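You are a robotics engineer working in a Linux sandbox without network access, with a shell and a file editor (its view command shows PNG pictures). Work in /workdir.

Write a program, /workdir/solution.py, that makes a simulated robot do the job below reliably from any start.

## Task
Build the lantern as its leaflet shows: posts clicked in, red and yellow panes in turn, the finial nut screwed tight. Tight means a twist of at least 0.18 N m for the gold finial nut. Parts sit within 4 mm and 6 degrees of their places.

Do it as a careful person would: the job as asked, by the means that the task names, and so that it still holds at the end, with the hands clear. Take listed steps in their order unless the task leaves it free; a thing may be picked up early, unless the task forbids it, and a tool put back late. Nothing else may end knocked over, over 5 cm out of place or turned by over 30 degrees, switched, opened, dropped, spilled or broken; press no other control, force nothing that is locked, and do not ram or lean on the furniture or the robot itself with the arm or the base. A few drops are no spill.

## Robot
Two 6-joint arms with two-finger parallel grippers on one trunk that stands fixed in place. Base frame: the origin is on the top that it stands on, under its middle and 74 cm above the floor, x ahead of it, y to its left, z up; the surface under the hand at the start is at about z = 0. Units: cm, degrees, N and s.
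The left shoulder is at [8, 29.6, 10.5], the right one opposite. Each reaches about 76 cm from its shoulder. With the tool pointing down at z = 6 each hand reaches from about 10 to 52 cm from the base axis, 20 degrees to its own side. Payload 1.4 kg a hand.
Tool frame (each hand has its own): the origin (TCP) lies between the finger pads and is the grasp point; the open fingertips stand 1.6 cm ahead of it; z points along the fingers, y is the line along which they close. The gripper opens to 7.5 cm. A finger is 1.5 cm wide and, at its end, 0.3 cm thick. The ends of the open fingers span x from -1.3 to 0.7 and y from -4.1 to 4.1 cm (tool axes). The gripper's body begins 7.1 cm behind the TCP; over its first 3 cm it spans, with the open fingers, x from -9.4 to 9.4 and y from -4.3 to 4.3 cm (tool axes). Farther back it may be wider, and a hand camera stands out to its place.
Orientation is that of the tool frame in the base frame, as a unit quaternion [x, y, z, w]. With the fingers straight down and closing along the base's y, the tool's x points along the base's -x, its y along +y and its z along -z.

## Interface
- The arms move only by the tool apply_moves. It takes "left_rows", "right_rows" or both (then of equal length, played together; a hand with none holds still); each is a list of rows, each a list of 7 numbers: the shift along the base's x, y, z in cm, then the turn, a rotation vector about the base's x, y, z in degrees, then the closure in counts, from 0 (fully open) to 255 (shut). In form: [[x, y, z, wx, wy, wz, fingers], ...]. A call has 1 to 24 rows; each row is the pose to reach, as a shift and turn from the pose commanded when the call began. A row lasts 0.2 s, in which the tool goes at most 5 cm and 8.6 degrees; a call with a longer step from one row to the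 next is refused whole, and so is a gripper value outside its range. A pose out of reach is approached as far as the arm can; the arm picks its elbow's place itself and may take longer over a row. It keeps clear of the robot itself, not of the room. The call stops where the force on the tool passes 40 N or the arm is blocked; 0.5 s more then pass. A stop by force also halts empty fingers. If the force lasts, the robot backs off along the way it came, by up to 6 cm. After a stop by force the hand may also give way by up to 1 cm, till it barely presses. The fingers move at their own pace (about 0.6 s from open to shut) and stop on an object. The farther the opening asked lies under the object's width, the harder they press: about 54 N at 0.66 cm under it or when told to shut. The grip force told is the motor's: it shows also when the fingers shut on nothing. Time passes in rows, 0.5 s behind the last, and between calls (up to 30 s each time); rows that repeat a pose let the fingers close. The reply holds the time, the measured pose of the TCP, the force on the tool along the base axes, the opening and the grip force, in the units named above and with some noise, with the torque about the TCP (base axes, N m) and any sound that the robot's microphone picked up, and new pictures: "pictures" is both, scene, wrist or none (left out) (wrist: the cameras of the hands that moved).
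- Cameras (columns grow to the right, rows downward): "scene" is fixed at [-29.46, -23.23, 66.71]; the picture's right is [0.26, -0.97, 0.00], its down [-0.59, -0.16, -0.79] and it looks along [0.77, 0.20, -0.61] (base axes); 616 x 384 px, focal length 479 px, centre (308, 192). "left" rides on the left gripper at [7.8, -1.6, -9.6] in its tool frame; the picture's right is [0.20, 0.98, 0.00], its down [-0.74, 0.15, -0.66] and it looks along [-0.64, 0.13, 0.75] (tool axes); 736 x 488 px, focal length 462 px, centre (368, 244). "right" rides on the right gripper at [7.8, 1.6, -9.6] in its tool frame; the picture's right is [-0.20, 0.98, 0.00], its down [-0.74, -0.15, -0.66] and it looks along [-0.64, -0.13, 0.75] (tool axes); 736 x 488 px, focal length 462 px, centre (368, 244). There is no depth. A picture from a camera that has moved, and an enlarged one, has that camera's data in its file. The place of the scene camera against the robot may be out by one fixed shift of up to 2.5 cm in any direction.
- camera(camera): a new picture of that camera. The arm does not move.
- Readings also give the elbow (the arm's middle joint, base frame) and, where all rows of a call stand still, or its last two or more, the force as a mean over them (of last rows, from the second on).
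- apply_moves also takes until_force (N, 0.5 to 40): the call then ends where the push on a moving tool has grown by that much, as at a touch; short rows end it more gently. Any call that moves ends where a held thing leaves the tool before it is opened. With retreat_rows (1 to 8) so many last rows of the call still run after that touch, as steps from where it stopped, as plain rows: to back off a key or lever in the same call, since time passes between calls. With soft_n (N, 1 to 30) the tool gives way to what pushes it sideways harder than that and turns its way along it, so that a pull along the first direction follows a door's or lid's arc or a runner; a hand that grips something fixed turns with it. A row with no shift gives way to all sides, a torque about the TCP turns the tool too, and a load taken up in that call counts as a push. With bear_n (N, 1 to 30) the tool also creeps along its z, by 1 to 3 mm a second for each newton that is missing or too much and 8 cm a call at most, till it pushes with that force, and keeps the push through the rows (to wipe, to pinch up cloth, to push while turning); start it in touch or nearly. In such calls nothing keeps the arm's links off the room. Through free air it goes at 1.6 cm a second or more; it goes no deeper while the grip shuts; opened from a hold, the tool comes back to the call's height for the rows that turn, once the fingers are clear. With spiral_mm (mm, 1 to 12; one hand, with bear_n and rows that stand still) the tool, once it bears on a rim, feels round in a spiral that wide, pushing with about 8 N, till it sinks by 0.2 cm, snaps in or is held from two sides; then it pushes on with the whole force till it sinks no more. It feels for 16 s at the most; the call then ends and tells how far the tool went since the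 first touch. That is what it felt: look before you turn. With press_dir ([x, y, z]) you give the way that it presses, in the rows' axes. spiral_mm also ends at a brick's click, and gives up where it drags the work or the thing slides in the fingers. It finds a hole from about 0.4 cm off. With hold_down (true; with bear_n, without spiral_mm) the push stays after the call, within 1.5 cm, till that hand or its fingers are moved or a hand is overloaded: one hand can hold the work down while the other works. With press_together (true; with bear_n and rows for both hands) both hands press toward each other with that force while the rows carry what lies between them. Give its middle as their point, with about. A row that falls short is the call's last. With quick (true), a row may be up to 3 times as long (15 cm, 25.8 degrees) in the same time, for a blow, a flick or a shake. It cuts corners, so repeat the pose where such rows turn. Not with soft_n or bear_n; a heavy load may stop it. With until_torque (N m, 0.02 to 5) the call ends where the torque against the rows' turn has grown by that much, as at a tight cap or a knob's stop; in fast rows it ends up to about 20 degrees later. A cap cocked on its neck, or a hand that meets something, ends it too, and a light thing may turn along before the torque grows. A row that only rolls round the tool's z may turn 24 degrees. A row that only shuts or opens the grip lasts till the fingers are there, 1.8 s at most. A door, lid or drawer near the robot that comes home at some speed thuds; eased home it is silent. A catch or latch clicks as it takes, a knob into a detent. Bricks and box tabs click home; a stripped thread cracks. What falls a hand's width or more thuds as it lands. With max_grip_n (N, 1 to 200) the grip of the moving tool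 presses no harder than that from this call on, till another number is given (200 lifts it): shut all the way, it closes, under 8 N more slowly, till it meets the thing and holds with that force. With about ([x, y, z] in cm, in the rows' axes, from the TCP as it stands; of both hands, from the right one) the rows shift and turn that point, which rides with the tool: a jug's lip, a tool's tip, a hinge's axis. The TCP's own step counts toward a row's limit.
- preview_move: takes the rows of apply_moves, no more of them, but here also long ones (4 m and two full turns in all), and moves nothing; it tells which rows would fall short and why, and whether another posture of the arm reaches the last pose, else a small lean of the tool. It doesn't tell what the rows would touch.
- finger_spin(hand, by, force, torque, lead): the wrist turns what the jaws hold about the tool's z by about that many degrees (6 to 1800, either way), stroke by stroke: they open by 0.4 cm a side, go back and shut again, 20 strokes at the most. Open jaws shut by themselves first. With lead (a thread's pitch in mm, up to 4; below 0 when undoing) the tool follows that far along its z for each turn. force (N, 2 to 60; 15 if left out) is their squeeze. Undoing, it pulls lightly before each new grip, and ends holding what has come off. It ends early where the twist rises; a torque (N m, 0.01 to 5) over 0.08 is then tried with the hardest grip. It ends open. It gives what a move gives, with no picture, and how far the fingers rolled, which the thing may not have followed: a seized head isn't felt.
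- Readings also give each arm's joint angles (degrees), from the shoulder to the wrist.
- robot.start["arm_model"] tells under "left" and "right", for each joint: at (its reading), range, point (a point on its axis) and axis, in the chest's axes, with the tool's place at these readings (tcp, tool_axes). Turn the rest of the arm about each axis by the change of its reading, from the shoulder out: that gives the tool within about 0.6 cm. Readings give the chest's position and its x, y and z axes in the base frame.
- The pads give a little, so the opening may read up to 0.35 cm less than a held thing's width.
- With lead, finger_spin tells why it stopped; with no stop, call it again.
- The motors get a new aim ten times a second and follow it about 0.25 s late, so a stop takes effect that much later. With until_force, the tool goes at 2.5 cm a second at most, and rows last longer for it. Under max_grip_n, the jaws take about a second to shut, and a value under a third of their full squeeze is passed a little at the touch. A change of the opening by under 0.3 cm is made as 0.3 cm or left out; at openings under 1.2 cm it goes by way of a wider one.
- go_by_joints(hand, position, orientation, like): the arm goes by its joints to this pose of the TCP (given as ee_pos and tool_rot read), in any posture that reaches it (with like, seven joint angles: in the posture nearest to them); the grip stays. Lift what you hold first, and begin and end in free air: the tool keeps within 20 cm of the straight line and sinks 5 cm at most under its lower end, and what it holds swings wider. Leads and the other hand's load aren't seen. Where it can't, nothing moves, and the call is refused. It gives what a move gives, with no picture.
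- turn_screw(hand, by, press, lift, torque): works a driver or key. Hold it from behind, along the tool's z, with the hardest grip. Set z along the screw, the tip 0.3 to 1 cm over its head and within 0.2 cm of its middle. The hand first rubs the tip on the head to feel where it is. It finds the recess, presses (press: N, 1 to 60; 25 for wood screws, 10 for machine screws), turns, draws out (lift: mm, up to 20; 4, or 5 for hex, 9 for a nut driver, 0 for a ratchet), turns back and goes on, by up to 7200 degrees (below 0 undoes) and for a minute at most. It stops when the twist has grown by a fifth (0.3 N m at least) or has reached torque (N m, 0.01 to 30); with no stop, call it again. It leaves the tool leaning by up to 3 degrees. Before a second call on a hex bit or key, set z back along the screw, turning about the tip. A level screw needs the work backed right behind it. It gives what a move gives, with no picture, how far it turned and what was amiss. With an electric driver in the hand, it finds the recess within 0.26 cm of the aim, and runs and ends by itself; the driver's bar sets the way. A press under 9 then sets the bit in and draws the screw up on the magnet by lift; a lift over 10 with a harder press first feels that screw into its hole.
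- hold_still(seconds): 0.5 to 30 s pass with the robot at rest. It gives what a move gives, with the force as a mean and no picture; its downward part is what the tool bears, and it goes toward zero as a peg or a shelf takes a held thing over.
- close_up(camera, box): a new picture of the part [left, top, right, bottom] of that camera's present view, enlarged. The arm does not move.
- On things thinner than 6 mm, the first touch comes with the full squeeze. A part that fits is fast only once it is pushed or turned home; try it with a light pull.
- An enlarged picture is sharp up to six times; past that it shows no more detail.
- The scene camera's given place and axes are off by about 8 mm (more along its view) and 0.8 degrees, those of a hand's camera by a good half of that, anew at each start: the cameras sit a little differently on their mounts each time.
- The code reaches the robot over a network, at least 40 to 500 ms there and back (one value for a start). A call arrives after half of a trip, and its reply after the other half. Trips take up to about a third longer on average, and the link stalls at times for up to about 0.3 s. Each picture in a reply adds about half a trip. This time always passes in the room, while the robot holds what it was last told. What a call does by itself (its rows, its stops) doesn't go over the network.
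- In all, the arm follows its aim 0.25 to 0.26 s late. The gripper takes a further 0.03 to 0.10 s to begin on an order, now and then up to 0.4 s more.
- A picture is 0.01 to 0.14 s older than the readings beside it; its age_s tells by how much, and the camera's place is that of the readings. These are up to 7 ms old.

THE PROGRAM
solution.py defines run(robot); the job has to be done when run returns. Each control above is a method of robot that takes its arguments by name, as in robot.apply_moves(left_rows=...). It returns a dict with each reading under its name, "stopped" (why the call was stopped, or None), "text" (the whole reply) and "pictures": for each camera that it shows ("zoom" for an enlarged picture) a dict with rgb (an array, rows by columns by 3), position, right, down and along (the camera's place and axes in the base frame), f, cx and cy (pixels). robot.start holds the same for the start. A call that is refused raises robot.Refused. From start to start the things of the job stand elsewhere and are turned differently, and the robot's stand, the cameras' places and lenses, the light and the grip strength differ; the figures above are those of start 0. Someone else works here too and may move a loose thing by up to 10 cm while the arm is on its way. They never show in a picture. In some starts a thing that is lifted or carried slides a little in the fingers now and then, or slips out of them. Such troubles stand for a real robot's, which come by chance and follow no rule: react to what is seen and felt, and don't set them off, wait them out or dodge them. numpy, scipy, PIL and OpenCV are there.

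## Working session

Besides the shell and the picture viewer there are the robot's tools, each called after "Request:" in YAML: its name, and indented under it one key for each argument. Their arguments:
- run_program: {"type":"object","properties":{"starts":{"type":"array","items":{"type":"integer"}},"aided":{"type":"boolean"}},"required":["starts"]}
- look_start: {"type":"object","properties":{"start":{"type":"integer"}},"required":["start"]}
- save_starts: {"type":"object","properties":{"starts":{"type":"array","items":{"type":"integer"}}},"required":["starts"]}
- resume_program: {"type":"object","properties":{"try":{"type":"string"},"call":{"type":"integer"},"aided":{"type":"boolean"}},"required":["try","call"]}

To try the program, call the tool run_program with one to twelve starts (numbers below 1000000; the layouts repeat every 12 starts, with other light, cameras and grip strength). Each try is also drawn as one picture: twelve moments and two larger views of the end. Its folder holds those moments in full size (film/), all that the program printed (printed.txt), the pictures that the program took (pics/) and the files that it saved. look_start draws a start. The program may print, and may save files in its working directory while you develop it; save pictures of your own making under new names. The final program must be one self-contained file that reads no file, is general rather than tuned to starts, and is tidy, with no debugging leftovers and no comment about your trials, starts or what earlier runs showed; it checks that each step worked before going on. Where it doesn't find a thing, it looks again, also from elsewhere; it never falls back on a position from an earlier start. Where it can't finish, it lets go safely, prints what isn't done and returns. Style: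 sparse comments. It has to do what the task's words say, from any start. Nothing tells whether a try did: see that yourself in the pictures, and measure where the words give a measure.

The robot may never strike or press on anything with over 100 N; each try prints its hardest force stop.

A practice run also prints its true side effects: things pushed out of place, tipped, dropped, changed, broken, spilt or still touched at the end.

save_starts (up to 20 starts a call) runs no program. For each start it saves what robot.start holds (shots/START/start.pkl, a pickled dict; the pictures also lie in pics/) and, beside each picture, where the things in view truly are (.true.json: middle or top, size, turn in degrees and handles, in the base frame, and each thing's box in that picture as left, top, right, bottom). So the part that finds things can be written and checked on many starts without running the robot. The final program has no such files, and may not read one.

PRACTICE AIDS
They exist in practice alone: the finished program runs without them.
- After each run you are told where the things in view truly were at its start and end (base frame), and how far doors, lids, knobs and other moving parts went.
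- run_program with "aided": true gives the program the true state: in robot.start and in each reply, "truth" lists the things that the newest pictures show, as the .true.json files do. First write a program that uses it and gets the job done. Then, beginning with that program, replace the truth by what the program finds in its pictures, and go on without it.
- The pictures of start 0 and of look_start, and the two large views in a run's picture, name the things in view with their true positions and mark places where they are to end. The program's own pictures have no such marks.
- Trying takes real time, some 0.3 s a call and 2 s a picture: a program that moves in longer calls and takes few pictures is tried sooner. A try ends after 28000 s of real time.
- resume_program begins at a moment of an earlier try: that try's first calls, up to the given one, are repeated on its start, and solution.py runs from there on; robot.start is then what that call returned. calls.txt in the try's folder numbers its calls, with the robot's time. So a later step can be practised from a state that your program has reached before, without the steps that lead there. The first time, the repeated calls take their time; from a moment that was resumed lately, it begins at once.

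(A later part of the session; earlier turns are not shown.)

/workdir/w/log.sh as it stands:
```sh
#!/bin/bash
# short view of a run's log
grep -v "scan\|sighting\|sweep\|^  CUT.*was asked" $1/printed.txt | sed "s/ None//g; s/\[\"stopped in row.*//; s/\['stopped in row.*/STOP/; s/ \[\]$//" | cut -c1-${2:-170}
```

Request:
run_program:
  starts: [123,127,128,130,120]

```text
start 123: the program ran to its end; ended at 1498 s after 967 calls; force stops 0; side effects: none; picture: runs/031_start123/film.png
truly, at the start (base frame, cm): lantern base middle [27.0, -8.0, 7.2], turned -124.0 degrees; red lantern pane middle [34.3, -26.3, 5.1], turned -93.0 degrees; yellow lantern pane middle [33.9, -34.9, 5.1], turned -93.0 degrees; red lantern pane middle [41.4, -35.3, 5.1], turned -93.0 degrees; yellow lantern pane middle [41.8, -26.7, 5.1], turned -93.0 degrees; red lantern pane middle [49.2, -27.0, 5.1], turned -93.0 degrees; yellow lantern pane middle [48.8, -35.6, 5.1], turned -93.0 degrees; ring light middle [51.3, 6.1, 2.2], turned 27.0 degrees; lantern roof middle [53.0, -11.0, 1.9], turned -90.0 degrees; lantern post middle [23.5, 23.6, 5.3], turned -85.0 degrees; lantern post middle [24.1, 16.7, 5.3], turned -85.0 degrees; lantern post middle [30.5, 24.2, 5.3], turned -85.0 degrees; lantern post middle [31.1, 17.2, 5.3], turned -85.0 degrees; lantern post middle [37.5, 24.8, 5.3], turned -85.0 degrees; lantern post middle [38.0, 17.8, 5.3], turned -85.0 degrees; gold finial nut middle [49.2, 13.9, 1.3], turned 10.0 degrees
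truly, at the end (base frame, cm): lantern base middle [27.2, -7.7, 7.2], turned -126.0 degrees; red lantern pane middle [22.1, -4.0, 5.7], turned 54.0 degrees; yellow lantern pane middle [27.9, -1.2, 5.7], turned 174.0 degrees; lantern roof middle [27.3, -7.7, 11.6], turned -66.0 degrees; lantern post middle [20.0, -6.9, 5.9], turned -146.0 degrees; lantern post middle [24.2, -1.1, 5.9], turned -126.0 degrees; lantern post middle [31.4, -1.8, 5.9], turned -116.0 degrees; gold finial nut middle [27.2, -7.7, 15.3], turned -45.0 degrees; fork carton middle [31.0, 34.4, 2.8], turned -90.0 degrees; short gold divider middle [31.0, 38.4, 1.8], turned 0.0 degrees; post holder middle [30.8, 20.7, 1.0], turned -85.0 degrees; pane holder middle [41.6, -31.0, 1.0], turned -93.0 degrees; divider holder middle [38.5, 37.7, 0.7], turned -90.0 degrees; long gold divider middle [38.5, 41.9, 1.8], turned 0.0 degrees; short gold divider middle [46.0, 34.9, 1.8], turned 0.0 degrees; short gold divider middle [46.0, 38.4, 1.8], turned 0.0 degrees
 [0.41 0.41]
  scan post rack 0.05 [29.  8.] [0.12 0.12]
  scan post rack 0.05 [62.5 -7.5] [0.07 0.06]
  scan post rack 0.05 [ 66.5 -19. ] [0.4 0.4]
  scan post rack 0.04 [ 66.  -14.5] [0.12 0.12]
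CHECKPOINT 875 t=1321
  [878] fix base: 0.00:0 all 0.90:172 palm(2.1,0.3) base(0.2,0.0)
  [881] fix base: 0.00:0 all 0.85:198 palm(0.3,0.0) base(0.2,0.0)
  [883] closed right lag [-1.2 -0.9  0.5] F [-3.1 -2.8  0.2] tq [ 0.06 -0.18  0.06] w 2.69 []
  strokes -65 65 [28.27 -7.24 13.5 ]
  CUT right 888 q [ 43.   7.  89.  79.  17. -73.] tcp [28.42 -7.6  15.64] cam [ 32.03 -18.09  21.8 ] elbow [9.69, -26.6, 36.71] F [-4.  -3.4  0. ] ["right joints allow a turn about the tool's z of: [200.0, -40.0]", 'stopped in row 3 (right hand): the torque grew by the amount asked; the commanded pose is now the measured one']
  [888] turn 4 0 right lag [0. 0. 0.] F [-4.  -3.4  0. ] tq [ 0.03 -0.21 -0.23] w 2.52 ['stopped in row 3 (right hand): the torque grew by the amount asked; the commanded pose is now the measured one']
  [889] tighten 59 0.10 right lag [0.3 1.1 3.2] F [ 2.7 -2.1  9.2] tq [0.25 0.13 0.18] w 2.52 []
  [890] tighten 57 0.10 right lag [0.9 0.6 3.3] F [-0.8 -1.1  6.7] tq [ 0.03 -0.02  0.29] w 2.52 []
  [891] tighten 55 0.10 right lag [1.3 0.3 3.4] F [ 2.1 -0.2  9.1] tq [ 0.05 -0.1   0.35] w 2.52 []
  [892] tighten 53 0.10 right lag [0.5 0.9 3.4] F [ 1.2 -1.7  8.4] tq [ 0.17 -0.11  0.46] w 2.52 []
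The nut's twist is 0.36 N m.
  [899] fix base: 0.00:0 all 0.91:173 | 0.00:0 all 0.00:0 palm(0.4,0.0) palm(0.0,0.0) base(0.1,0.0)
  confirm nut [ 0.93 27.74] 0.28 1.2 None
  sweep 1064 [0.1  0.27 1.  ]
  review base 0.87 [0.1 0.1] [0.9 0.9]
  review pane rack 0.96 [0.2 0.1] []
  scan post rack 0.07 [ 67. -21.] [0.52 0.51]
  scan post rack 0.06 [28.   7.5] [0.08 0.08]
  scan post rack 0.05 [62.5 -8. ] [0.12 0.11]
  scan post rack 0.04 [ 66.5 -17.5] [0.45 0.45]
  scan post rack 0.04 [ 67.  -24.5] [0.5 0.5]
  sweep 966 [0.11 0.26 0.77]
  scan post rack 0.07 [ 67. -22.] [0.54 0.54]
  scan post rack 0.04 [28.5  8.5] [0.08 0.08]
  scan post rack 0.04 [63. -7.] [0.11 0.1 ]
  scan post rack 0.04 [ 66.5 -17.5] [0.28 0.28]
  scan post rack 0.04 [ 62.5 -13. ] [0.11 0.09]
  sweep 1046 [0.15 0.32 0.49]
  scan post rack 0.06 [ 67. -22.] [0.55 0.55]
  scan post rack 0.05 [62.5 -9.5] [0.08 0.07]
  scan post rack 0.05 [62. -5.] [0.11 0.1 ]
  scan post rack 0.04 [ 64.  -12.5] [0.12 0.11]
  scan post rack 0.04 [ 66.5 -18. ] [0.42 0.41]
The lantern is built.
cpu 148 calls 965 pics 223 t 1498.1

start 127: the program ran to its end; ended at 1989 s after 1035 calls; force stops 0; side effects: none; picture: runs/031_start127/film.png
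truly, at the start (base frame, cm): lantern base middle [32.0, -11.0, 7.2], turned -90.0 degrees; red lantern pane middle [36.1, -26.1, 5.1], turned -102.0 degrees; yellow lantern pane middle [34.3, -34.5, 5.1], turned -102.0 degrees; red lantern pane middle [41.7, -36.1, 5.1], turned -102.0 degrees; yellow lantern pane middle [43.5, -27.7, 5.1], turned -102.0 degrees; red lantern pane middle [50.8, -29.3, 5.1], turned -102.0 degrees; yellow lantern pane middle [49.0, -37.7, 5.1], turned -102.0 degrees; ring light middle [16.7, -4.5, 2.2], turned 152.0 degrees; lantern roof middle [50.7, -10.6, 1.9], turned -90.0 degrees; lantern post middle [29.2, 22.1, 5.3], turned -108.0 degrees; lantern post middle [27.0, 15.5, 5.3], turned -108.0 degrees; lantern post middle [35.8, 19.9, 5.3], turned -108.0 degrees; lantern post middle [33.6, 13.3, 5.3], turned -108.0 degrees; lantern post middle [42.5, 17.7, 5.3], turned -108.0 degrees; lantern post middle [40.2, 11.1, 5.3], turned -108.0 degrees; gold finial nut middle [54.6, 17.9, 1.3], turned -147.0 degrees
truly, at the end (base frame, cm): lantern base middle [32.0, -11.0, 7.2], turned -90.0 degrees; red lantern pane middle [26.0, -11.1, 5.7], turned -90.0 degrees; yellow lantern pane middle [34.3, -34.5, 5.1], turned -102.0 degrees; red lantern pane middle [47.5, -39.0, 6.7], turned -129.0 degrees; yellow lantern pane middle [43.5, -27.7, 5.1], turned -102.0 degrees; red lantern pane middle [35.3, -16.6, 5.7], turned -150.0 degrees; yellow lantern pane middle [49.2, -37.7, 5.1], turned -102.0 degrees; ring light middle [32.1, -11.0, 4.8], turned 14.0 degrees; lantern roof middle [50.7, -10.6, 1.9], turned -90.0 degrees; lantern post middle [25.8, -14.6, 5.9], turned -150.0 degrees; lantern post middle [38.3, -7.4, 5.9], turned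 -140.0 degrees; lantern post middle [32.0, -3.8, 5.9], turned -130.0 degrees; lantern post middle [32.0, -18.2, 5.9], turned -137.0 degrees; lantern post middle [25.8, -7.4, 5.9], turned -169.0 degrees; lantern post middle [38.3, -14.6, 5.9], turned -100.0 degrees; gold finial nut middle [54.6, 17.9, 1.3], turned -147.0 degrees
rint [55.11 64.  ] [40.62 75.  ]
  print [27.53 75.  ] [43.05 59.  ]
  scan red 0.43 [ 67. -19.] [0.16 0.11]
  print [ 8.18 50.  ] [ 1.31 75.  ]
  print [ 2.15 75.  ] [ 7.67 50.  ]
  scan red 0.37 [ 52.5 -40. ] [0.2 0.1]
  print [15.38 75.  ] [ 37.37 100.  ]
  print [ 35.06 100.  ] [16.08 75.  ]
  scan red 0.34 [ 49.  -41.5] [0.18 0.09]
  print [24.08 70.  ] [ 93.61 100.  ]
  print [56.51 77.  ] [ 8.72 54.  ]
  scan red 0.31 [ 66. -22.] [0.16 0.  ]
  print [11.94 60.  ] [43.29 75.  ]
  print [42.9 75. ] [15.1 58. ]
  scan red 0.27 [ 49.  -44.5] [0.14 0.03]
  seat red [ 41.63 -35.92   0.47] 0.0
  seat red [ 50.61 -28.89   0.4 ] 0.0
  seat red [ 35.88 -26.06   0.46] 0.0
  seat red [34.79 -5.11  1.  ] 0.0
CHECKPOINT 992 t=1887
Setback: no way to grasp the red and bring it in
  sweep 1150 [0.11 0.28 0.84]
  review base 0.87 [0.2 0.2] [1.  1.  0.9 1.  0.9 0.6 0.6 1.  1. ]
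  review pane rack 0.86 [0.4 0.5] [0.6 0.9]
  review post rack 0.93 [0.1 0.4] []
  review roof 0.9 [0.1 0.1] []
  review nut 0.82 [0.2 0.7] []
  print [ 82.82 100.  ] [ 81.29 125.  ]
  print [ 90.12 125.  ] [ 91.94 100.  ]
  scan red 0.4 [ 51.  -46.5] [0.47 0.29]
  print [ 80.17 125.  ] [ 91.1 150. ]
  print [ 61.95 150.  ] [ 87.59 125.  ]
  scan red 0.38 [ 51.5 -41. ] [0.3  0.12]
  print [ 49.82 100.  ] [ 74.37 100.  ]
  print [ 75. 100.] [ 49.88 100.  ]
  scan red 0.38 [ 67. -22.] [0.15 0.01]
  print [ 3.56 96.  ] [18.75 71.  ]
  print [13.02 71.  ] [  3.04 100.  ]
  scan red 0.33 [ 36.5 -19.5] [-0.   -0.09]
  print [ 39.03 125.  ] [  2.15 125.  ]
  print [ 15.44 125.  ] [ 44.58 125.  ]
  scan red 0.31 [ 53.5 -44.5] [0.12 0.02]
  seat red [ 41.99 -35.83   0.47] 0.0
  seat red [ 51.03 -28.87   0.38] 0.0
  seat red [ 36.32 -25.92   0.45] 0.0
  seat red [34.65 -5.3   1.01] 0.07205262997524357
  sweep 1113 [0.09 0.28 0.61]
  print [36.74 75.  ] [50.4 98. ]
  print [50.16 98.  ] [37.26 75.  ]
  scan red 0.48 [ 51.  -40.5] [0.51 0.4 ]
  print [30.26 75.  ] [15.66 75.  ]
  print [16.04 75.  ] [30.42 75.  ]
  scan red 0.45 [ 51.5 -44. ] [0.64 0.58]
  print [48.19 65.  ] [21.25 61.  ]
  print [18.88 58.  ] [49.51 65.  ]
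  scan red 0.44 [ 67. -19.] [0.19 0.08]
  print [ 40.18 100.  ] [74.42 75.  ]
  print [73.31 98.  ] [ 35.75 100.  ]
  scan red 0.33 [ 53. -38.] [ 0.09 -0.05]
  print [24.22 50.  ] [73.23 85.  ]
  print [74.37 80.  ] [20.83 50.  ]
  scan red 0.33 [ 67.5 -23. ] [0.19 0.05]
Giving up: too many setbacks
Not done: red, yellow, yellow, yellow, roof, nut
cpu 157 calls 1035 pics 348 t 1988.9

start 128: the program ran to its end; ended at 1560 s after 1029 calls; force stops 0; side effects: none; picture: runs/031_start128/film.png
truly, at the start (base frame, cm): lantern base middle [16.1, -10.5, 7.2], turned 90.0 degrees; red lantern pane middle [21.6, -29.4, 5.1], turned -82.0 degrees; yellow lantern pane middle [22.8, -37.9, 5.1], turned -82.0 degrees; red lantern pane middle [30.2, -36.9, 5.1], turned -82.0 degrees; yellow lantern pane middle [29.0, -28.4, 5.1], turned -82.0 degrees; red lantern pane middle [36.5, -27.3, 5.1], turned -82.0 degrees; yellow lantern pane middle [37.6, -35.9, 5.1], turned -82.0 degrees; ring light middle [9.9, 3.2, 2.2], turned -1.0 degrees; lantern roof middle [40.5, -5.7, 1.9], turned 174.0 degrees; lantern post middle [26.1, 22.0, 5.3], turned -78.0 degrees; lantern post middle [27.6, 15.1, 5.3], turned -78.0 degrees; lantern post middle [33.0, 23.4, 5.3], turned -78.0 degrees; lantern post middle [34.4, 16.6, 5.3], turned -78.0 degrees; lantern post middle [39.8, 24.9, 5.3], turned -78.0 degrees; lantern post middle [41.3, 18.1, 5.3], turned -78.0 degrees; gold finial nut middle [49.0, 12.4, 1.3], turned -16.0 degrees
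truly, at the end (base frame, cm): lantern base middle [16.2, -10.9, 7.2], turned 94.0 degrees; red lantern pane middle [18.9, -5.3, 5.7], turned -26.0 degrees; yellow lantern pane middle [12.8, -5.9, 5.7], turned 34.0 degrees; lantern roof middle [16.2, -11.0, 11.6], turned -147.0 degrees; lantern post middle [9.7, -7.7, 5.9], turned -135.0 degrees; lantern post middle [22.1, -6.9, 5.9], turned -124.0 degrees; lantern post middle [15.7, -3.7, 5.9], turned -135.0 degrees; gold finial nut middle [16.2, -10.9, 15.3], turned -79.0 degrees; pane holder middle [29.6, -32.6, 1.0], turned -82.0 degrees; post holder middle [33.7, 20.0, 1.0], turned -78.0 degrees
n 129 257 right lag [-0.6 -3.   3.4] F [-2.6 -0.8  9.6] tq [-0.43 -0.07  0.06] w 2.69 []
  [937] turn 129 386 right lag [-1.5 -2.5  2.5] F [-1.7 -2.9  7. ] tq [-0.25  0.16  0.04] w 2.67 []
  [942] turn 129 514 right lag [-0.8 -2.4  2.9] F [-1.3 -4.5  3. ] tq [ 0.17 -0.09  0.06] w 2.53 []
  [947] turn 129 644 right lag [-1.4 -2.5  3.1] F [-1.1 -2.9  5.5] tq [-0.2   0.15  0.1 ] w 2.53 []
  [952] turn 129 773 right lag [-0.6 -2.   3.8] F [ 0.7 -3.8  5.2] tq [0.   0.22 0.06] w 2.53 []
  [957] turn 129 902 right lag [-0.6 -2.3  2.7] F [-3.  -2.5  4.1] tq [ 0.03 -0.16  0.09] w 2.53 []
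  [962] turn 129 1031 right lag [-1.1 -2.2  3.2] F [-4.5 -3.3  3.9] tq [ 0.05 -0.03 -0.02] w 2.53 []
  [967] turn 129 1160 right lag [-0.6 -2.   3.4] F [-0.8 -2.4  1.4] tq [-0.09  0.01  0.06] w 2.52 []
  [972] turn 129 1289 right lag [-0.8 -2.1  2.6] F [-1.6 -3.   9.9] tq [-0.16  0.2   0.08] w 2.52 []
  [977] turn 129 1418 right lag [-0.6 -1.9  3. ] F [ 0.4 -2.5  5.1] tq [-0.18  0.14  0.02] w 2.51 []
  [982] turn 129 1547 right lag [-0.1 -1.8  3.3] F [ 0.8 -2.7  4.9] tq [-0.25  0.19  0.07] w 2.5 []
  [987] turn 129 1675 right lag [-0.6 -2.3  3.1] F [-0.3 -1.4  6.1] tq [-0.37  0.13  0.02] w 2.5 []
  [992] turn 129 1804 right lag [-0.9 -1.9  2.6] F [-0.8 -1.4  6.3] tq [-0.26  0.2   0.05] w 2.5 []
  CUT right 997 q [ 57. -24. 117.  64.   9. -23.] tcp [ 16.84 -11.61  15.77] cam [ 12.45 -23.13  21.24] elbow [1.21, -37.51, 34.48] F [-1.6  0.1  0.1] ["right joints allow a turn about the tool's z of: [160.0, -100.0]", 'stopped in row 9 (right hand): the torque grew by the amount asked; the commanded pose is now the measured one']
  [997] turn 50 1933 right lag [0. 0. 0.] F [-1.6  0.1  0.1] tq [ 0.02  0.02 -0.15] w 2.51 ['stopped in row 9 (right hand): the torque grew by the amount asked; the commanded pose is now the measured one']
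  [998] tighten 13 0.06 right lag [-1.7 -1.2  1.5] F [-1.2 -4.5  8. ] tq [0.32 0.06 0.21] w 2.5 []
  [999] tighten 11 0.06 right lag [-1.2 -1.5  1.8] F [-1.4 -4.6  9.3] tq [ 0.   -0.03  0.31] w 2.5 []
  [1000] tighten 9 0.06 right lag [-1.  -1.5  1.9] F [-0.1 -3.8  9.7] tq [0.01 0.06 0.4 ] w 2.5 []
The nut's twist is 0.34 N m.
  [1007] fix base: 0.00:0 all 0.85:156 | 0.00:0 all 0.00:0 palm(2.0,0.2) palm(0.0,0.0) base(0.4,0.3)
  confirm nut [ 0.88 24.87] 0.09 1.6 None
  sweep 1109 [0.11 0.24 0.66]
  review base 0.85 [0.3 0.2] [0.9]
  review pane rack 0.96 [0.2 0.3] []
  review post rack 0.83 [0.2 0.5] []
The lantern is built.
cpu 133 calls 1029 pics 241 t 1559.8

start 130: the program ran to its end; ended at 1263 s after 835 calls; force stops 0; side effects: none; picture: runs/031_start130/film.png
truly, at the start (base frame, cm): lantern base middle [22.9, -9.8, 7.2], turned 79.0 degrees; red lantern pane middle [36.2, -27.3, 5.1], turned -96.0 degrees; yellow lantern pane middle [35.3, -35.9, 5.1], turned -96.0 degrees; red lantern pane middle [42.8, -36.7, 5.1], turned -96.0 degrees; yellow lantern pane middle [43.7, -28.1, 5.1], turned -96.0 degrees; red lantern pane middle [51.1, -28.9, 5.1], turned -96.0 degrees; yellow lantern pane middle [50.2, -37.4, 5.1], turned -96.0 degrees; ring light middle [57.2, 16.0, 2.2], turned 59.0 degrees; lantern roof middle [51.4, -9.0, 1.9], turned -85.0 degrees; lantern post middle [23.6, 24.0, 5.3], turned -115.0 degrees; lantern post middle [20.6, 17.6, 5.3], turned -115.0 degrees; lantern post middle [29.9, 21.0, 5.3], turned -115.0 degrees; lantern post middle [27.0, 14.7, 5.3], turned -115.0 degrees; lantern post middle [36.3, 18.1, 5.3], turned -115.0 degrees; lantern post middle [33.4, 11.7, 5.3], turned -115.0 degrees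; gold finial nut middle [36.0, -7.7, 1.3], turned 101.0 degrees
truly, at the end (base frame, cm): lantern base middle [23.1, -9.4, 7.2], turned 76.0 degrees; red lantern pane middle [17.0, -7.9, 5.7], turned -103.0 degrees; lantern roof middle [23.0, -9.4, 11.6], turned -43.0 degrees; lantern post middle [16.2, -11.5, 5.9], turned -166.0 degrees; lantern post middle [17.9, -4.5, 5.9], turned 166.0 degrees; gold finial nut middle [23.1, -9.4, 15.3], turned -133.0 degrees; post holder middle [28.5, 17.9, 1.0], turned -115.0 degrees; divider holder middle [38.5, 37.7, 0.7], turned -90.0 degrees; long gold divider middle [38.5, 41.9, 1.8], turned 0.0 degrees; pane holder middle [43.2, -32.4, 1.0], turned -96.0 degrees; short gold divider middle [46.0, 34.9, 1.8], turned 0.0 degrees; short gold divider middle [46.0, 38.4, 1.8], turned 0.0 degrees
 arm so far: 36 N']
  [771] turn 120 1316 left lag [1.3 3.2 1.4] F [-5.   7.3 -6.2] tq [-0.29 -0.36  0.07] w 2.65 ['hardest press of base, trunk or arm so far: 36 N']
  [776] turn 120 1435 left lag [1.8 4.2 0.9] F [-6.1  8.7  0.1] tq [-0.17 -0.45  0.09] w 2.65 ['hardest press of base, trunk or arm so far: 36 N']
  [781] turn 119 1555 left lag [2.  4.7 2.2] F [-4.2  7.  -1.1] tq [-0.28 -0.45  0.07] w 2.54 ['hardest press of base, trunk or arm so far: 36 N']
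  [786] turn 120 1674 left lag [1.1 3.5 2.1] F [-5.1  7.5  0.4] tq [-0.3  -0.47  0.07] w 2.65 ['hardest press of base, trunk or arm so far: 36 N']
  [791] turn 120 1794 left lag [0.9 4.4 1.2] F [-4.8  7.5  1.1] tq [-0.18 -0.48  0.05] w 2.65 ['hardest press of base, trunk or arm so far: 36 N']
  [796] turn 120 1914 left lag [0.3 3.8 2. ] F [-5.7  7.9  0.6] tq [-0.31 -0.52  0.15] w 2.5 ['hardest press of base, trunk or arm so far: 36 N']
  CUT left 801 q [-69.  23.  68.  65.  12. -34.] tcp [23.91 -8.71 15.78] cam [14.28 -3.99 20.73] elbow [10.51, 18.41, 34.81] F [-1.5  4.5 -4.6] ["left joints allow a turn about the tool's z of: [160.0, -80.0]", 'hardest press of base, trunk or arm so far: 36 N', 'stopped in row 6 (left hand): the torque grew by the amount asked; the commanded pose is now the measured one']
  [801] turn 32 2034 left lag [0. 0. 0.] F [-1.5  4.5 -4.6] tq [ 0.   -0.14 -0.09] w 2.69 ['hardest press of base, trunk or arm so far: 36 N', 'stopped in row 6 (left hand): the torque grew by the amount asked; the commanded pose is now the measured one']
  [802] tighten 16 0.08 left lag [0.6 4.1 1.8] F [-2.7  3.8  2.6] tq [ 0.19 -0.18  0.24] w 2.69 ['hardest press of base, trunk or arm so far: 36 N']
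  [803] tighten 14 0.08 left lag [0.4 4.  1.8] F [-2.5  1.7  3.7] tq [ 0.12 -0.15  0.29] w 2.69 ['hardest press of base, trunk or arm so far: 36 N']
  [804] tighten 12 0.08 left lag [0.4 4.2 1.9] F [-0.3 -3.8  7.8] tq [ 0.29 -0.15  0.34] w 2.69 ['hardest press of base, trunk or arm so far: 36 N']
  [805] tighten 10 0.08 left lag [0.6 4.  1.8] F [-2.9  2.5  2.2] tq [ 0.37 -0.28  0.41] w 2.69 ['hardest press of base, trunk or arm so far: 36 N']
The nut's twist is 0.32 N m.
  [812] fix base: 0.00:0 all 0.94:171 | 0.00:0 all 0.00:0 palm(3.2,0.3) palm(0.0,0.0) base(0.7,0.4)
  confirm nut [ 0.88 33.82] 0.28 2.4 None
  sweep 1008 [0.14 0.29 0.43]
  review base 0.86 [0.3 1.1] [0.9 0.9]
  review pane rack 0.97 [0.2 0.3] []
  review post rack 0.89 [0.4 0.2] []
The lantern is built.
cpu 89 calls 835 pics 197 t 1263.0

start 120: the program ran to its end; ended at 1107 s after 786 calls; force stops 0; side effects: none; picture: runs/031_start120/film.png
truly, at the start (base frame, cm): lantern base middle [36.1, -14.3, 7.2], turned 63.0 degrees; red lantern pane middle [54.3, -3.2, 5.1], turned 3.0 degrees; yellow lantern pane middle [62.9, -2.8, 5.1], turned 3.0 degrees; red lantern pane middle [62.5, 4.7, 5.1], turned 3.0 degrees; yellow lantern pane middle [53.9, 4.2, 5.1], turned 3.0 degrees; red lantern pane middle [53.6, 11.7, 5.1], turned 3.0 degrees; yellow lantern pane middle [62.2, 12.2, 5.1], turned 3.0 degrees; ring light middle [19.6, 14.4, 2.2], turned -33.0 degrees; lantern roof middle [35.4, 17.9, 1.9], turned 0.0 degrees; lantern post middle [10.4, -12.5, 5.3], turned 1.0 degrees; lantern post middle [17.4, -12.4, 5.3], turned 1.0 degrees; lantern post middle [10.3, -5.5, 5.3], turned 1.0 degrees; lantern post middle [17.3, -5.4, 5.3], turned 1.0 degrees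; lantern post middle [10.2, 1.5, 5.3], turned 1.0 degrees; lantern post middle [17.2, 1.6, 5.3], turned 1.0 degrees; gold finial nut middle [33.0, 5.2, 1.3], turned -111.0 degrees
truly, at the end (base frame, cm): lantern base middle [36.5, -13.5, 7.2], turned 52.0 degrees; yellow lantern pane middle [30.7, -15.9, 5.7], turned -68.0 degrees; red lantern pane middle [31.6, -9.7, 5.7], turned -128.0 degrees; lantern roof middle [36.6, -13.5, 11.6], turned -68.0 degrees; lantern post middle [29.4, -12.5, 5.9], turned -8.0 degrees; lantern post middle [33.8, -6.8, 5.9], turned -18.0 degrees; gold finial nut middle [36.5, -13.5, 15.3], turned -45.0 degrees; lantern leaflet middle [36.0, 37.1, 13.3], turned 0.0 degrees; post holder middle [13.8, -5.5, 1.0], turned 1.0 degrees
.08] w 2.67 []
  [682] turn 129 129 right lag [-5.5 -1.7  3. ] F [-5.6 -3.9  0.4] tq [ 0.28 -0.13  0.07] w 2.5 []
  [687] turn 130 259 right lag [-5.6 -0.9  3. ] F [-2.3 -2.7  0.5] tq [ 0.42 -0.12  0.07] w 2.5 []
  [692] turn 130 388 right lag [-5.9 -1.5  3.4] F [1.1 0.3 4.6] tq [ 0.33 -0.13  0.04] w 2.5 []
  [697] turn 129 518 right lag [-6.1 -0.4  2.7] F [-5.3 -4.5 -1.5] tq [ 0.34 -0.18  0.07] w 2.51 []
  [702] turn 129 647 right lag [-6.9  0.2  3.6] F [-0.6 -1.5  3.1] tq [ 0.42 -0.27  0.02] w 2.53 []
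  [707] turn 129 777 right lag [-6.6  0.4  2.7] F [-2.5 -0.9 -0.2] tq [ 0.31 -0.22  0.09] w 2.53 []
  [712] turn 129 906 right lag [-7.8  1.6  3.5] F [2.4 0.7 4.9] tq [0.25 0.18 0.07] w 2.53 []
  [717] turn 129 1035 right lag [-7.7  2.   3.5] F [1.9 1.9 4.2] tq [0.12 0.14 0.12] w 2.53 []
  [722] turn 129 1165 right lag [-7.6  2.7  2.3] F [-5.1 -1.3  0. ] tq [0.05 0.03 0.03] w 2.53 []
  [727] turn 129 1294 right lag [-8.1  4.2  2.9] F [-6.1 -2.3  0.1] tq [0.2  0.1  0.06] w 2.53 []
  [732] turn 129 1423 right lag [-8.4  4.6  3.4] F [-6.7 -2.5 -2.1] tq [ 0.27 -0.16  0.05] w 2.51 []
  [737] turn 129 1552 right lag [-7.9  5.1  3. ] F [-5.8 -2.2 -1.5] tq [ 0.3  -0.08  0.06] w 2.51 []
  [742] turn 129 1682 right lag [-8.   5.2  2.5] F [-6.3 -1.   0.3] tq [0.1  0.07 0.03] w 2.51 []
  [747] turn 129 1811 right lag [-0.8  8.7  2.6] F [-4.6  0.1 -0.3] tq [-0.11 -0.02  0.09] w 2.53 []
  CUT right 752 q [ 25.  10.  86.  70.  12. -36.] tcp [ 36.57 -14.5   15.76] cam [ 31.29 -23.48  22.34] elbow [11.8, -27.2, 36.51] F [1.4 1.6 1.4] ["right joints allow a turn about the tool's z of: [160.0, -80.0]", 'stopped in row 6 (right hand): the torque grew by the amount asked; the commanded pose is now the measured one']
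  [752] turn 31 1940 right lag [0. 0. 0.] F [1.4 1.6 1.4] tq [ 0.02  0.05 -0.13] w 2.51 ['stopped in row 6 (right hand): the torque grew by the amount asked; the commanded pose is now the measured one']
  [753] tighten 32 0.07 right lag [-0.9  0.5  2.9] F [-2.5 -2.   5.4] tq [ 0.03 -0.02  0.17] w 2.51 []
  [754] tighten 30 0.07 right lag [-1.   0.5  2.8] F [1.6 0.  7.9] tq [0.04 0.01 0.42] w 2.51 []
The nut's twist is 0.35 N m.
  [761] fix base: 0.00:0 all 0.44:172 | 0.00:0 all 0.00:0 palm(5.4,0.1) palm(0.0,0.0) base(1.1,0.1)
Setback: the base is not seen where it was
  sweep 909 [0.1  0.32 0.88]
  review base 0.84 [ 0.6 10.6] [0.4 0.9]
  review pane rack 0.96 [0.1 0. ] []
  review post rack 0.86 [0.4 0.1] []
The lantern is built.
cpu 80 calls 786 pics 179 t 1106.8
```

```bash
cd /workdir; for s in 123 127 128 130 120; do echo == $s; w/log.sh runs/031_start$s 130 | grep -E "^(Setback|Giv|A post|[A-Z]+ DETOUR)" | uniq -c | head -14;  grep -n -m1 "hardest press" runs/031_start$s/printed.txt | cut -c1-250; done; w/log.sh runs/031_start127 170 | grep -v "  print\|  seat\|  review" | awk '/^RED/{n++} n>=3' | head -50
```

```text
== 123
      1 RED DETOUR [ 35.5 -26.1   0.5] 4.1 right lean 20.0 20.0
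      1 YELLOW DETOUR [ 35.5 -26.    0.5] 5.4 right lean 30.0 30.0
      1 NUT DETOUR [46.  4.  0.] 4.2 left lean 16.0 16.0
      1 NUT DETOUR [40.  8.  0.] 6.7 right lean 39.0 34.0
      1 Setback: row 1 steps farther than a row can; nothing moved
== 127
      1 Setback: the red slipped out of the fingers
      1 RED DETOUR [ 36.  -26.1   0.5] 8.4 right lean 30.0 30.0
      7 Setback: no way to grasp the red and bring it in
      1 Giving up: too many setbacks
== 128
      1 YELLOW DETOUR [ 23.4 -10.7   1.1] 3.2 right lean 30.0 30.0
      1 Setback: the yellow does not go in
      1 Setback: the roof does not sit right
      1 NUT DETOUR [40. -4.  0.] 2.1 left lean 36.0 31.0
      1 NUT DETOUR [ 40. -12.   0.] 6.7 right lean 34.0 39.0
== 130
      1 RED DETOUR [ 38.1 -26.4   0.5] 6.9 right lean 30.0 30.0
      1 RED DETOUR [ 38.  -26.5   0.5] 5.1 right lean 15.0 15.0
      1 YELLOW DETOUR [ 38.1 -26.5   0.5] 7.2 right lean 15.0 15.0
      1 YELLOW DETOUR [ 38.1 -26.4   0.5] 5.6 right lean 35.0 35.0
      1 NUT DETOUR [48. 10.  0.] 6.0 left lean 48.0 29.0
121:  [261] closed left lag [ 0.9  0.  -0.1] F [-0.2  0.6 -0.3] tq [ 0.04 -0.01  0.04] w 1.29 ['hardest press of base, trunk or arm so far: 36 N']
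== 120
      1 RED DETOUR [54.4 11.6  0.5] 5.4 left lean 55.0 55.0
      1 NUT DETOUR [26. 14.  0.] 6.2 right lean 40.0 34.0
      1 Setback: the base is not seen where it was
RED DETOUR [ 36.  -26.1   0.5] 8.4 right lean 30.0 30.0
  [429] fix pane rack: 0.86:29 all 0.80:194 palm(2.8,0.9) pane rack(0.2,0.0)
  [432] fix pane rack: 0.85:28 all 0.81:284 palm(0.2,0.1) pane rack(0.1,0.1)
  [434] closed right lag [-0.3 -0.8 -1. ] F [ 0.  -0.6 -0.6] tq [ 0.01 -0.02 -0.04] w 5.06
  [437] glance pane rack: 0.82:9/1.00:145 all 0.87:214 palm(1.4,0.7) red(1.0,0.7) pane rack(0.1,0.3)
  watch 613 12.7 [[27.  9. 27.]] [-62.   6.  78.  69. -15.  63.]
  [441] fix pane rack: 0.98:39/0.96:141 all 0.92:265 | 0.92:56/0.93:58 all 0.91:213 palm(1.9,0.8) palm(2.9,0.4) red(0.9,0.5) pane rack(0.3,0.2)
  [446] fix pane rack: 1.00:41/1.00:142 all 0.96:269 | 0.90:51/0.90:48 all 0.90:193 palm(1.0,0.1) palm(0.5,0.1) red(0.0,0.0) pane rack(0.4,0.0)
  miss [0.16 0.49]
  [449] lower 0.7 at [ 0.62 -0.11  1.27] right lag [5.8 0.1 6.5] F [0.1 0.7 7.6] tq [0.01 0.11 0.02] w 5.06
  [452] fix pane rack: 1.00:41/1.00:133 all 0.97:263 | 0.90:50/0.84:36 all 0.88:179 palm(0.4,0.2) palm(0.3,0.1) red(10.9,8.3) pane rack(0.3,0.1)
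  miss [0.1  8.07]
  [456] fix pane rack: 1.00:32/0.95:132 all 0.90:241 | 0.90:52/0.93:42 all 0.90:180 palm(0.5,0.3) palm(0.7,0.1) red(0.1,0.2) pane rack(0.2,0.1)
  miss [0.11 0.59]
  [458] lower 0.7 at [ 0.05 -0.06  0.83] right lag [-1.1  0.6  1.8] F [-0.8  0.4  1.3] tq [-0.02  0.04 -0.03] w 5.06
  [459] lower -0.1 at [-0.02 -0.01 -0.  ] right lag [-1.2  0.5  2.2] F [0.  1.  2.4] tq [-0.01  0.06  0.  ] w 5.06
  [463] fix pane rack: 1.00:34 all 0.94:275 | 0.93:57 all 0.91:172 palm(0.3,0.3) palm(0.6,0.1) pane rack(0.1,0.0)
  confirm red [  0.93 131.26] 0.1 0.2
CHECKPOINT 463 t=685
RED  [ 35.1 -16.    1.1] 11.3 right lean 15.0 15.0
  [467] fix pane rack: 1.00:60 all 0.97:185 palm(1.8,0.4) pane rack(0.0,0.3)
  [470] fix pane rack: 1.00:64 all 0.98:246 palm(1.2,0.1) pane rack(0.7,0.1)
  [474] closed right lag [-1.   0.3 -0.4] F [ 0.4  0.3 -1. ] tq [-0.02  0.02 -0.02] w 0.33
  watch 607 14.2 [[20.  9. 28.]] [-31.   8.  97.  68. -42. -34.]
  [479] fix base: 0.98:167/1.00:59 all 0.94:484 | 0.91:217/1.00:51 all 0.89:577 palm(3.2,0.4) palm(1.7,0.5) red(1.5,0.3) base(0.4,0.1)
  [485] fix base: 0.93:204/0.73:29 all 0.89:518 | 0.87:207/1.00:44 all 0.88:562 palm(0.3,0.3) palm(0.2,0.1) red(0.5,0.3) base(0.1,0.0)
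  miss [0.04 0.34]
  [486] lower 0.7 at [-0.   -0.01  0.72] right lag [-1.5 -0.   1.9] F [ 0.9 -0.4  0.9] tq [-0.01  0.03  0.03] w 0.33
  [487] lower -0.1 at [-0.01  0.    0.04] right lag [-1.6  0.   2.9] F [3.2 1.  6. ] tq [-0.05  0.17  0.04] w 0.33
  [491] fix base: 0.90:204 all 0.91:500 | 0.86:203 all 0.88:558 palm(1.4,0.2) palm(0.2,0.1) base(0.2,0.1)
  confirm red [ 0.99 71.63] 0.17 2.9
CHECKPOINT 491 t=722
Setback: no way to grasp the red and bring it in
CHECKPOINT 576 t=908
Setback: no way to grasp the red and bring it in
CHECKPOINT 655 t=1096
Setback: no way to grasp the red and bring it in
CHECKPOINT 739 t=1298
Setback: no way to grasp the red and bring it in
CHECKPOINT 824 t=1500
Setback: no way to grasp the red and bring it in
CHECKPOINT 909 t=1697
Setback: no way to grasp the red and bring it in
CHECKPOINT 992 t=1887
Setback: no way to grasp the red and bring it in
Giving up: too many setbacks
Not done: red, yellow, yellow, yellow, roof, nut
cpu 157 calls 1035 pics 348 t 1988.9
```

View /workdir/runs/031_start127/film.png

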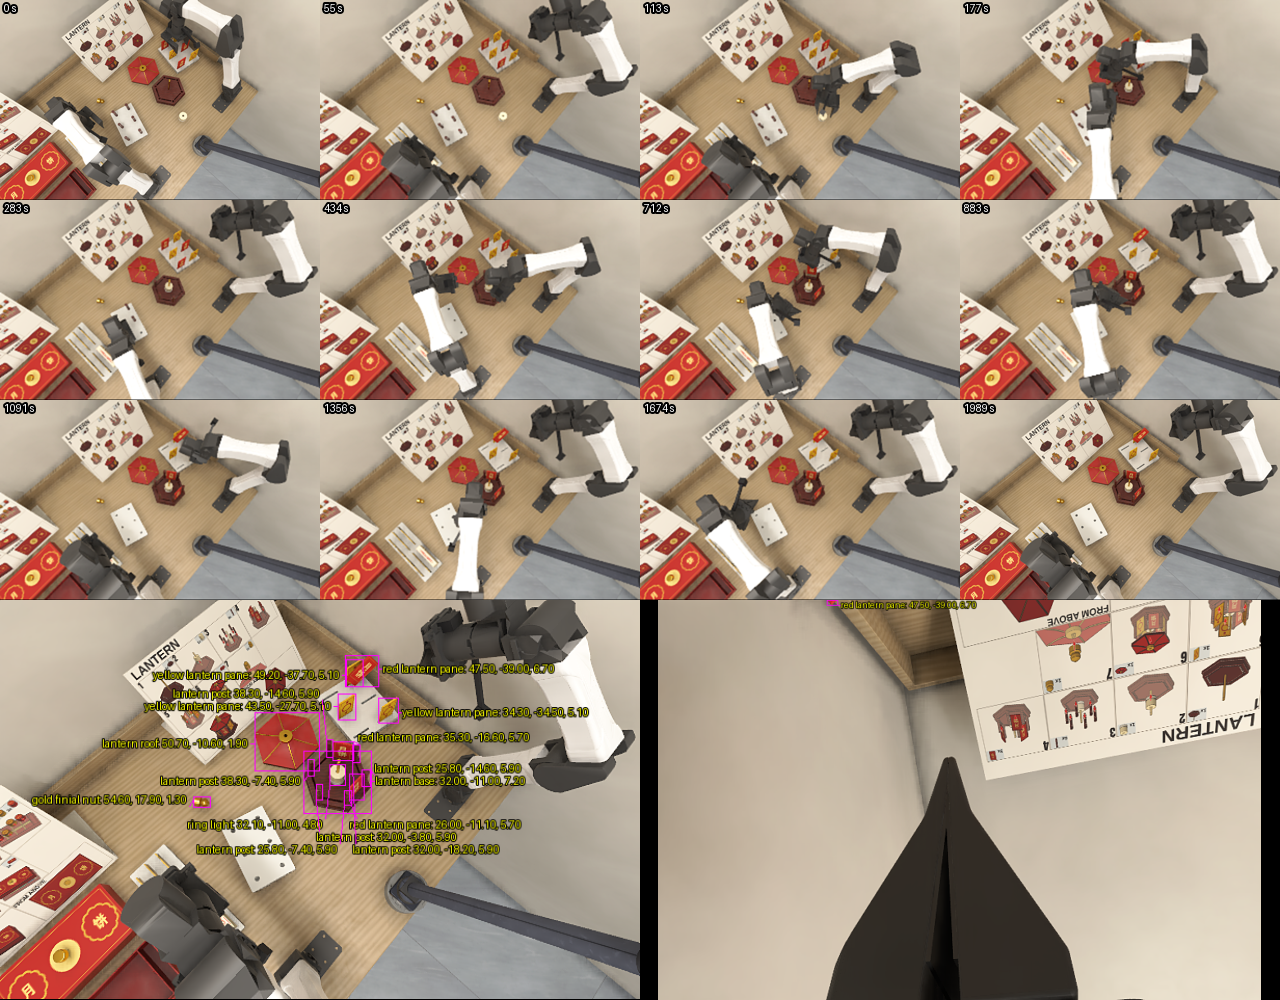

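```bash
cd /workdir; wc -l src/*.py
```

```text
   141 src/a_kin.py
    80 src/b_shapes.py
   304 src/c_vision.py
   419 src/d_arm.py
   116 src/e_find.py
   206 src/e_plan.py
   238 src/f_survey.py
   508 src/g_job.py
    11 src/h_run.py
  2023 total
```

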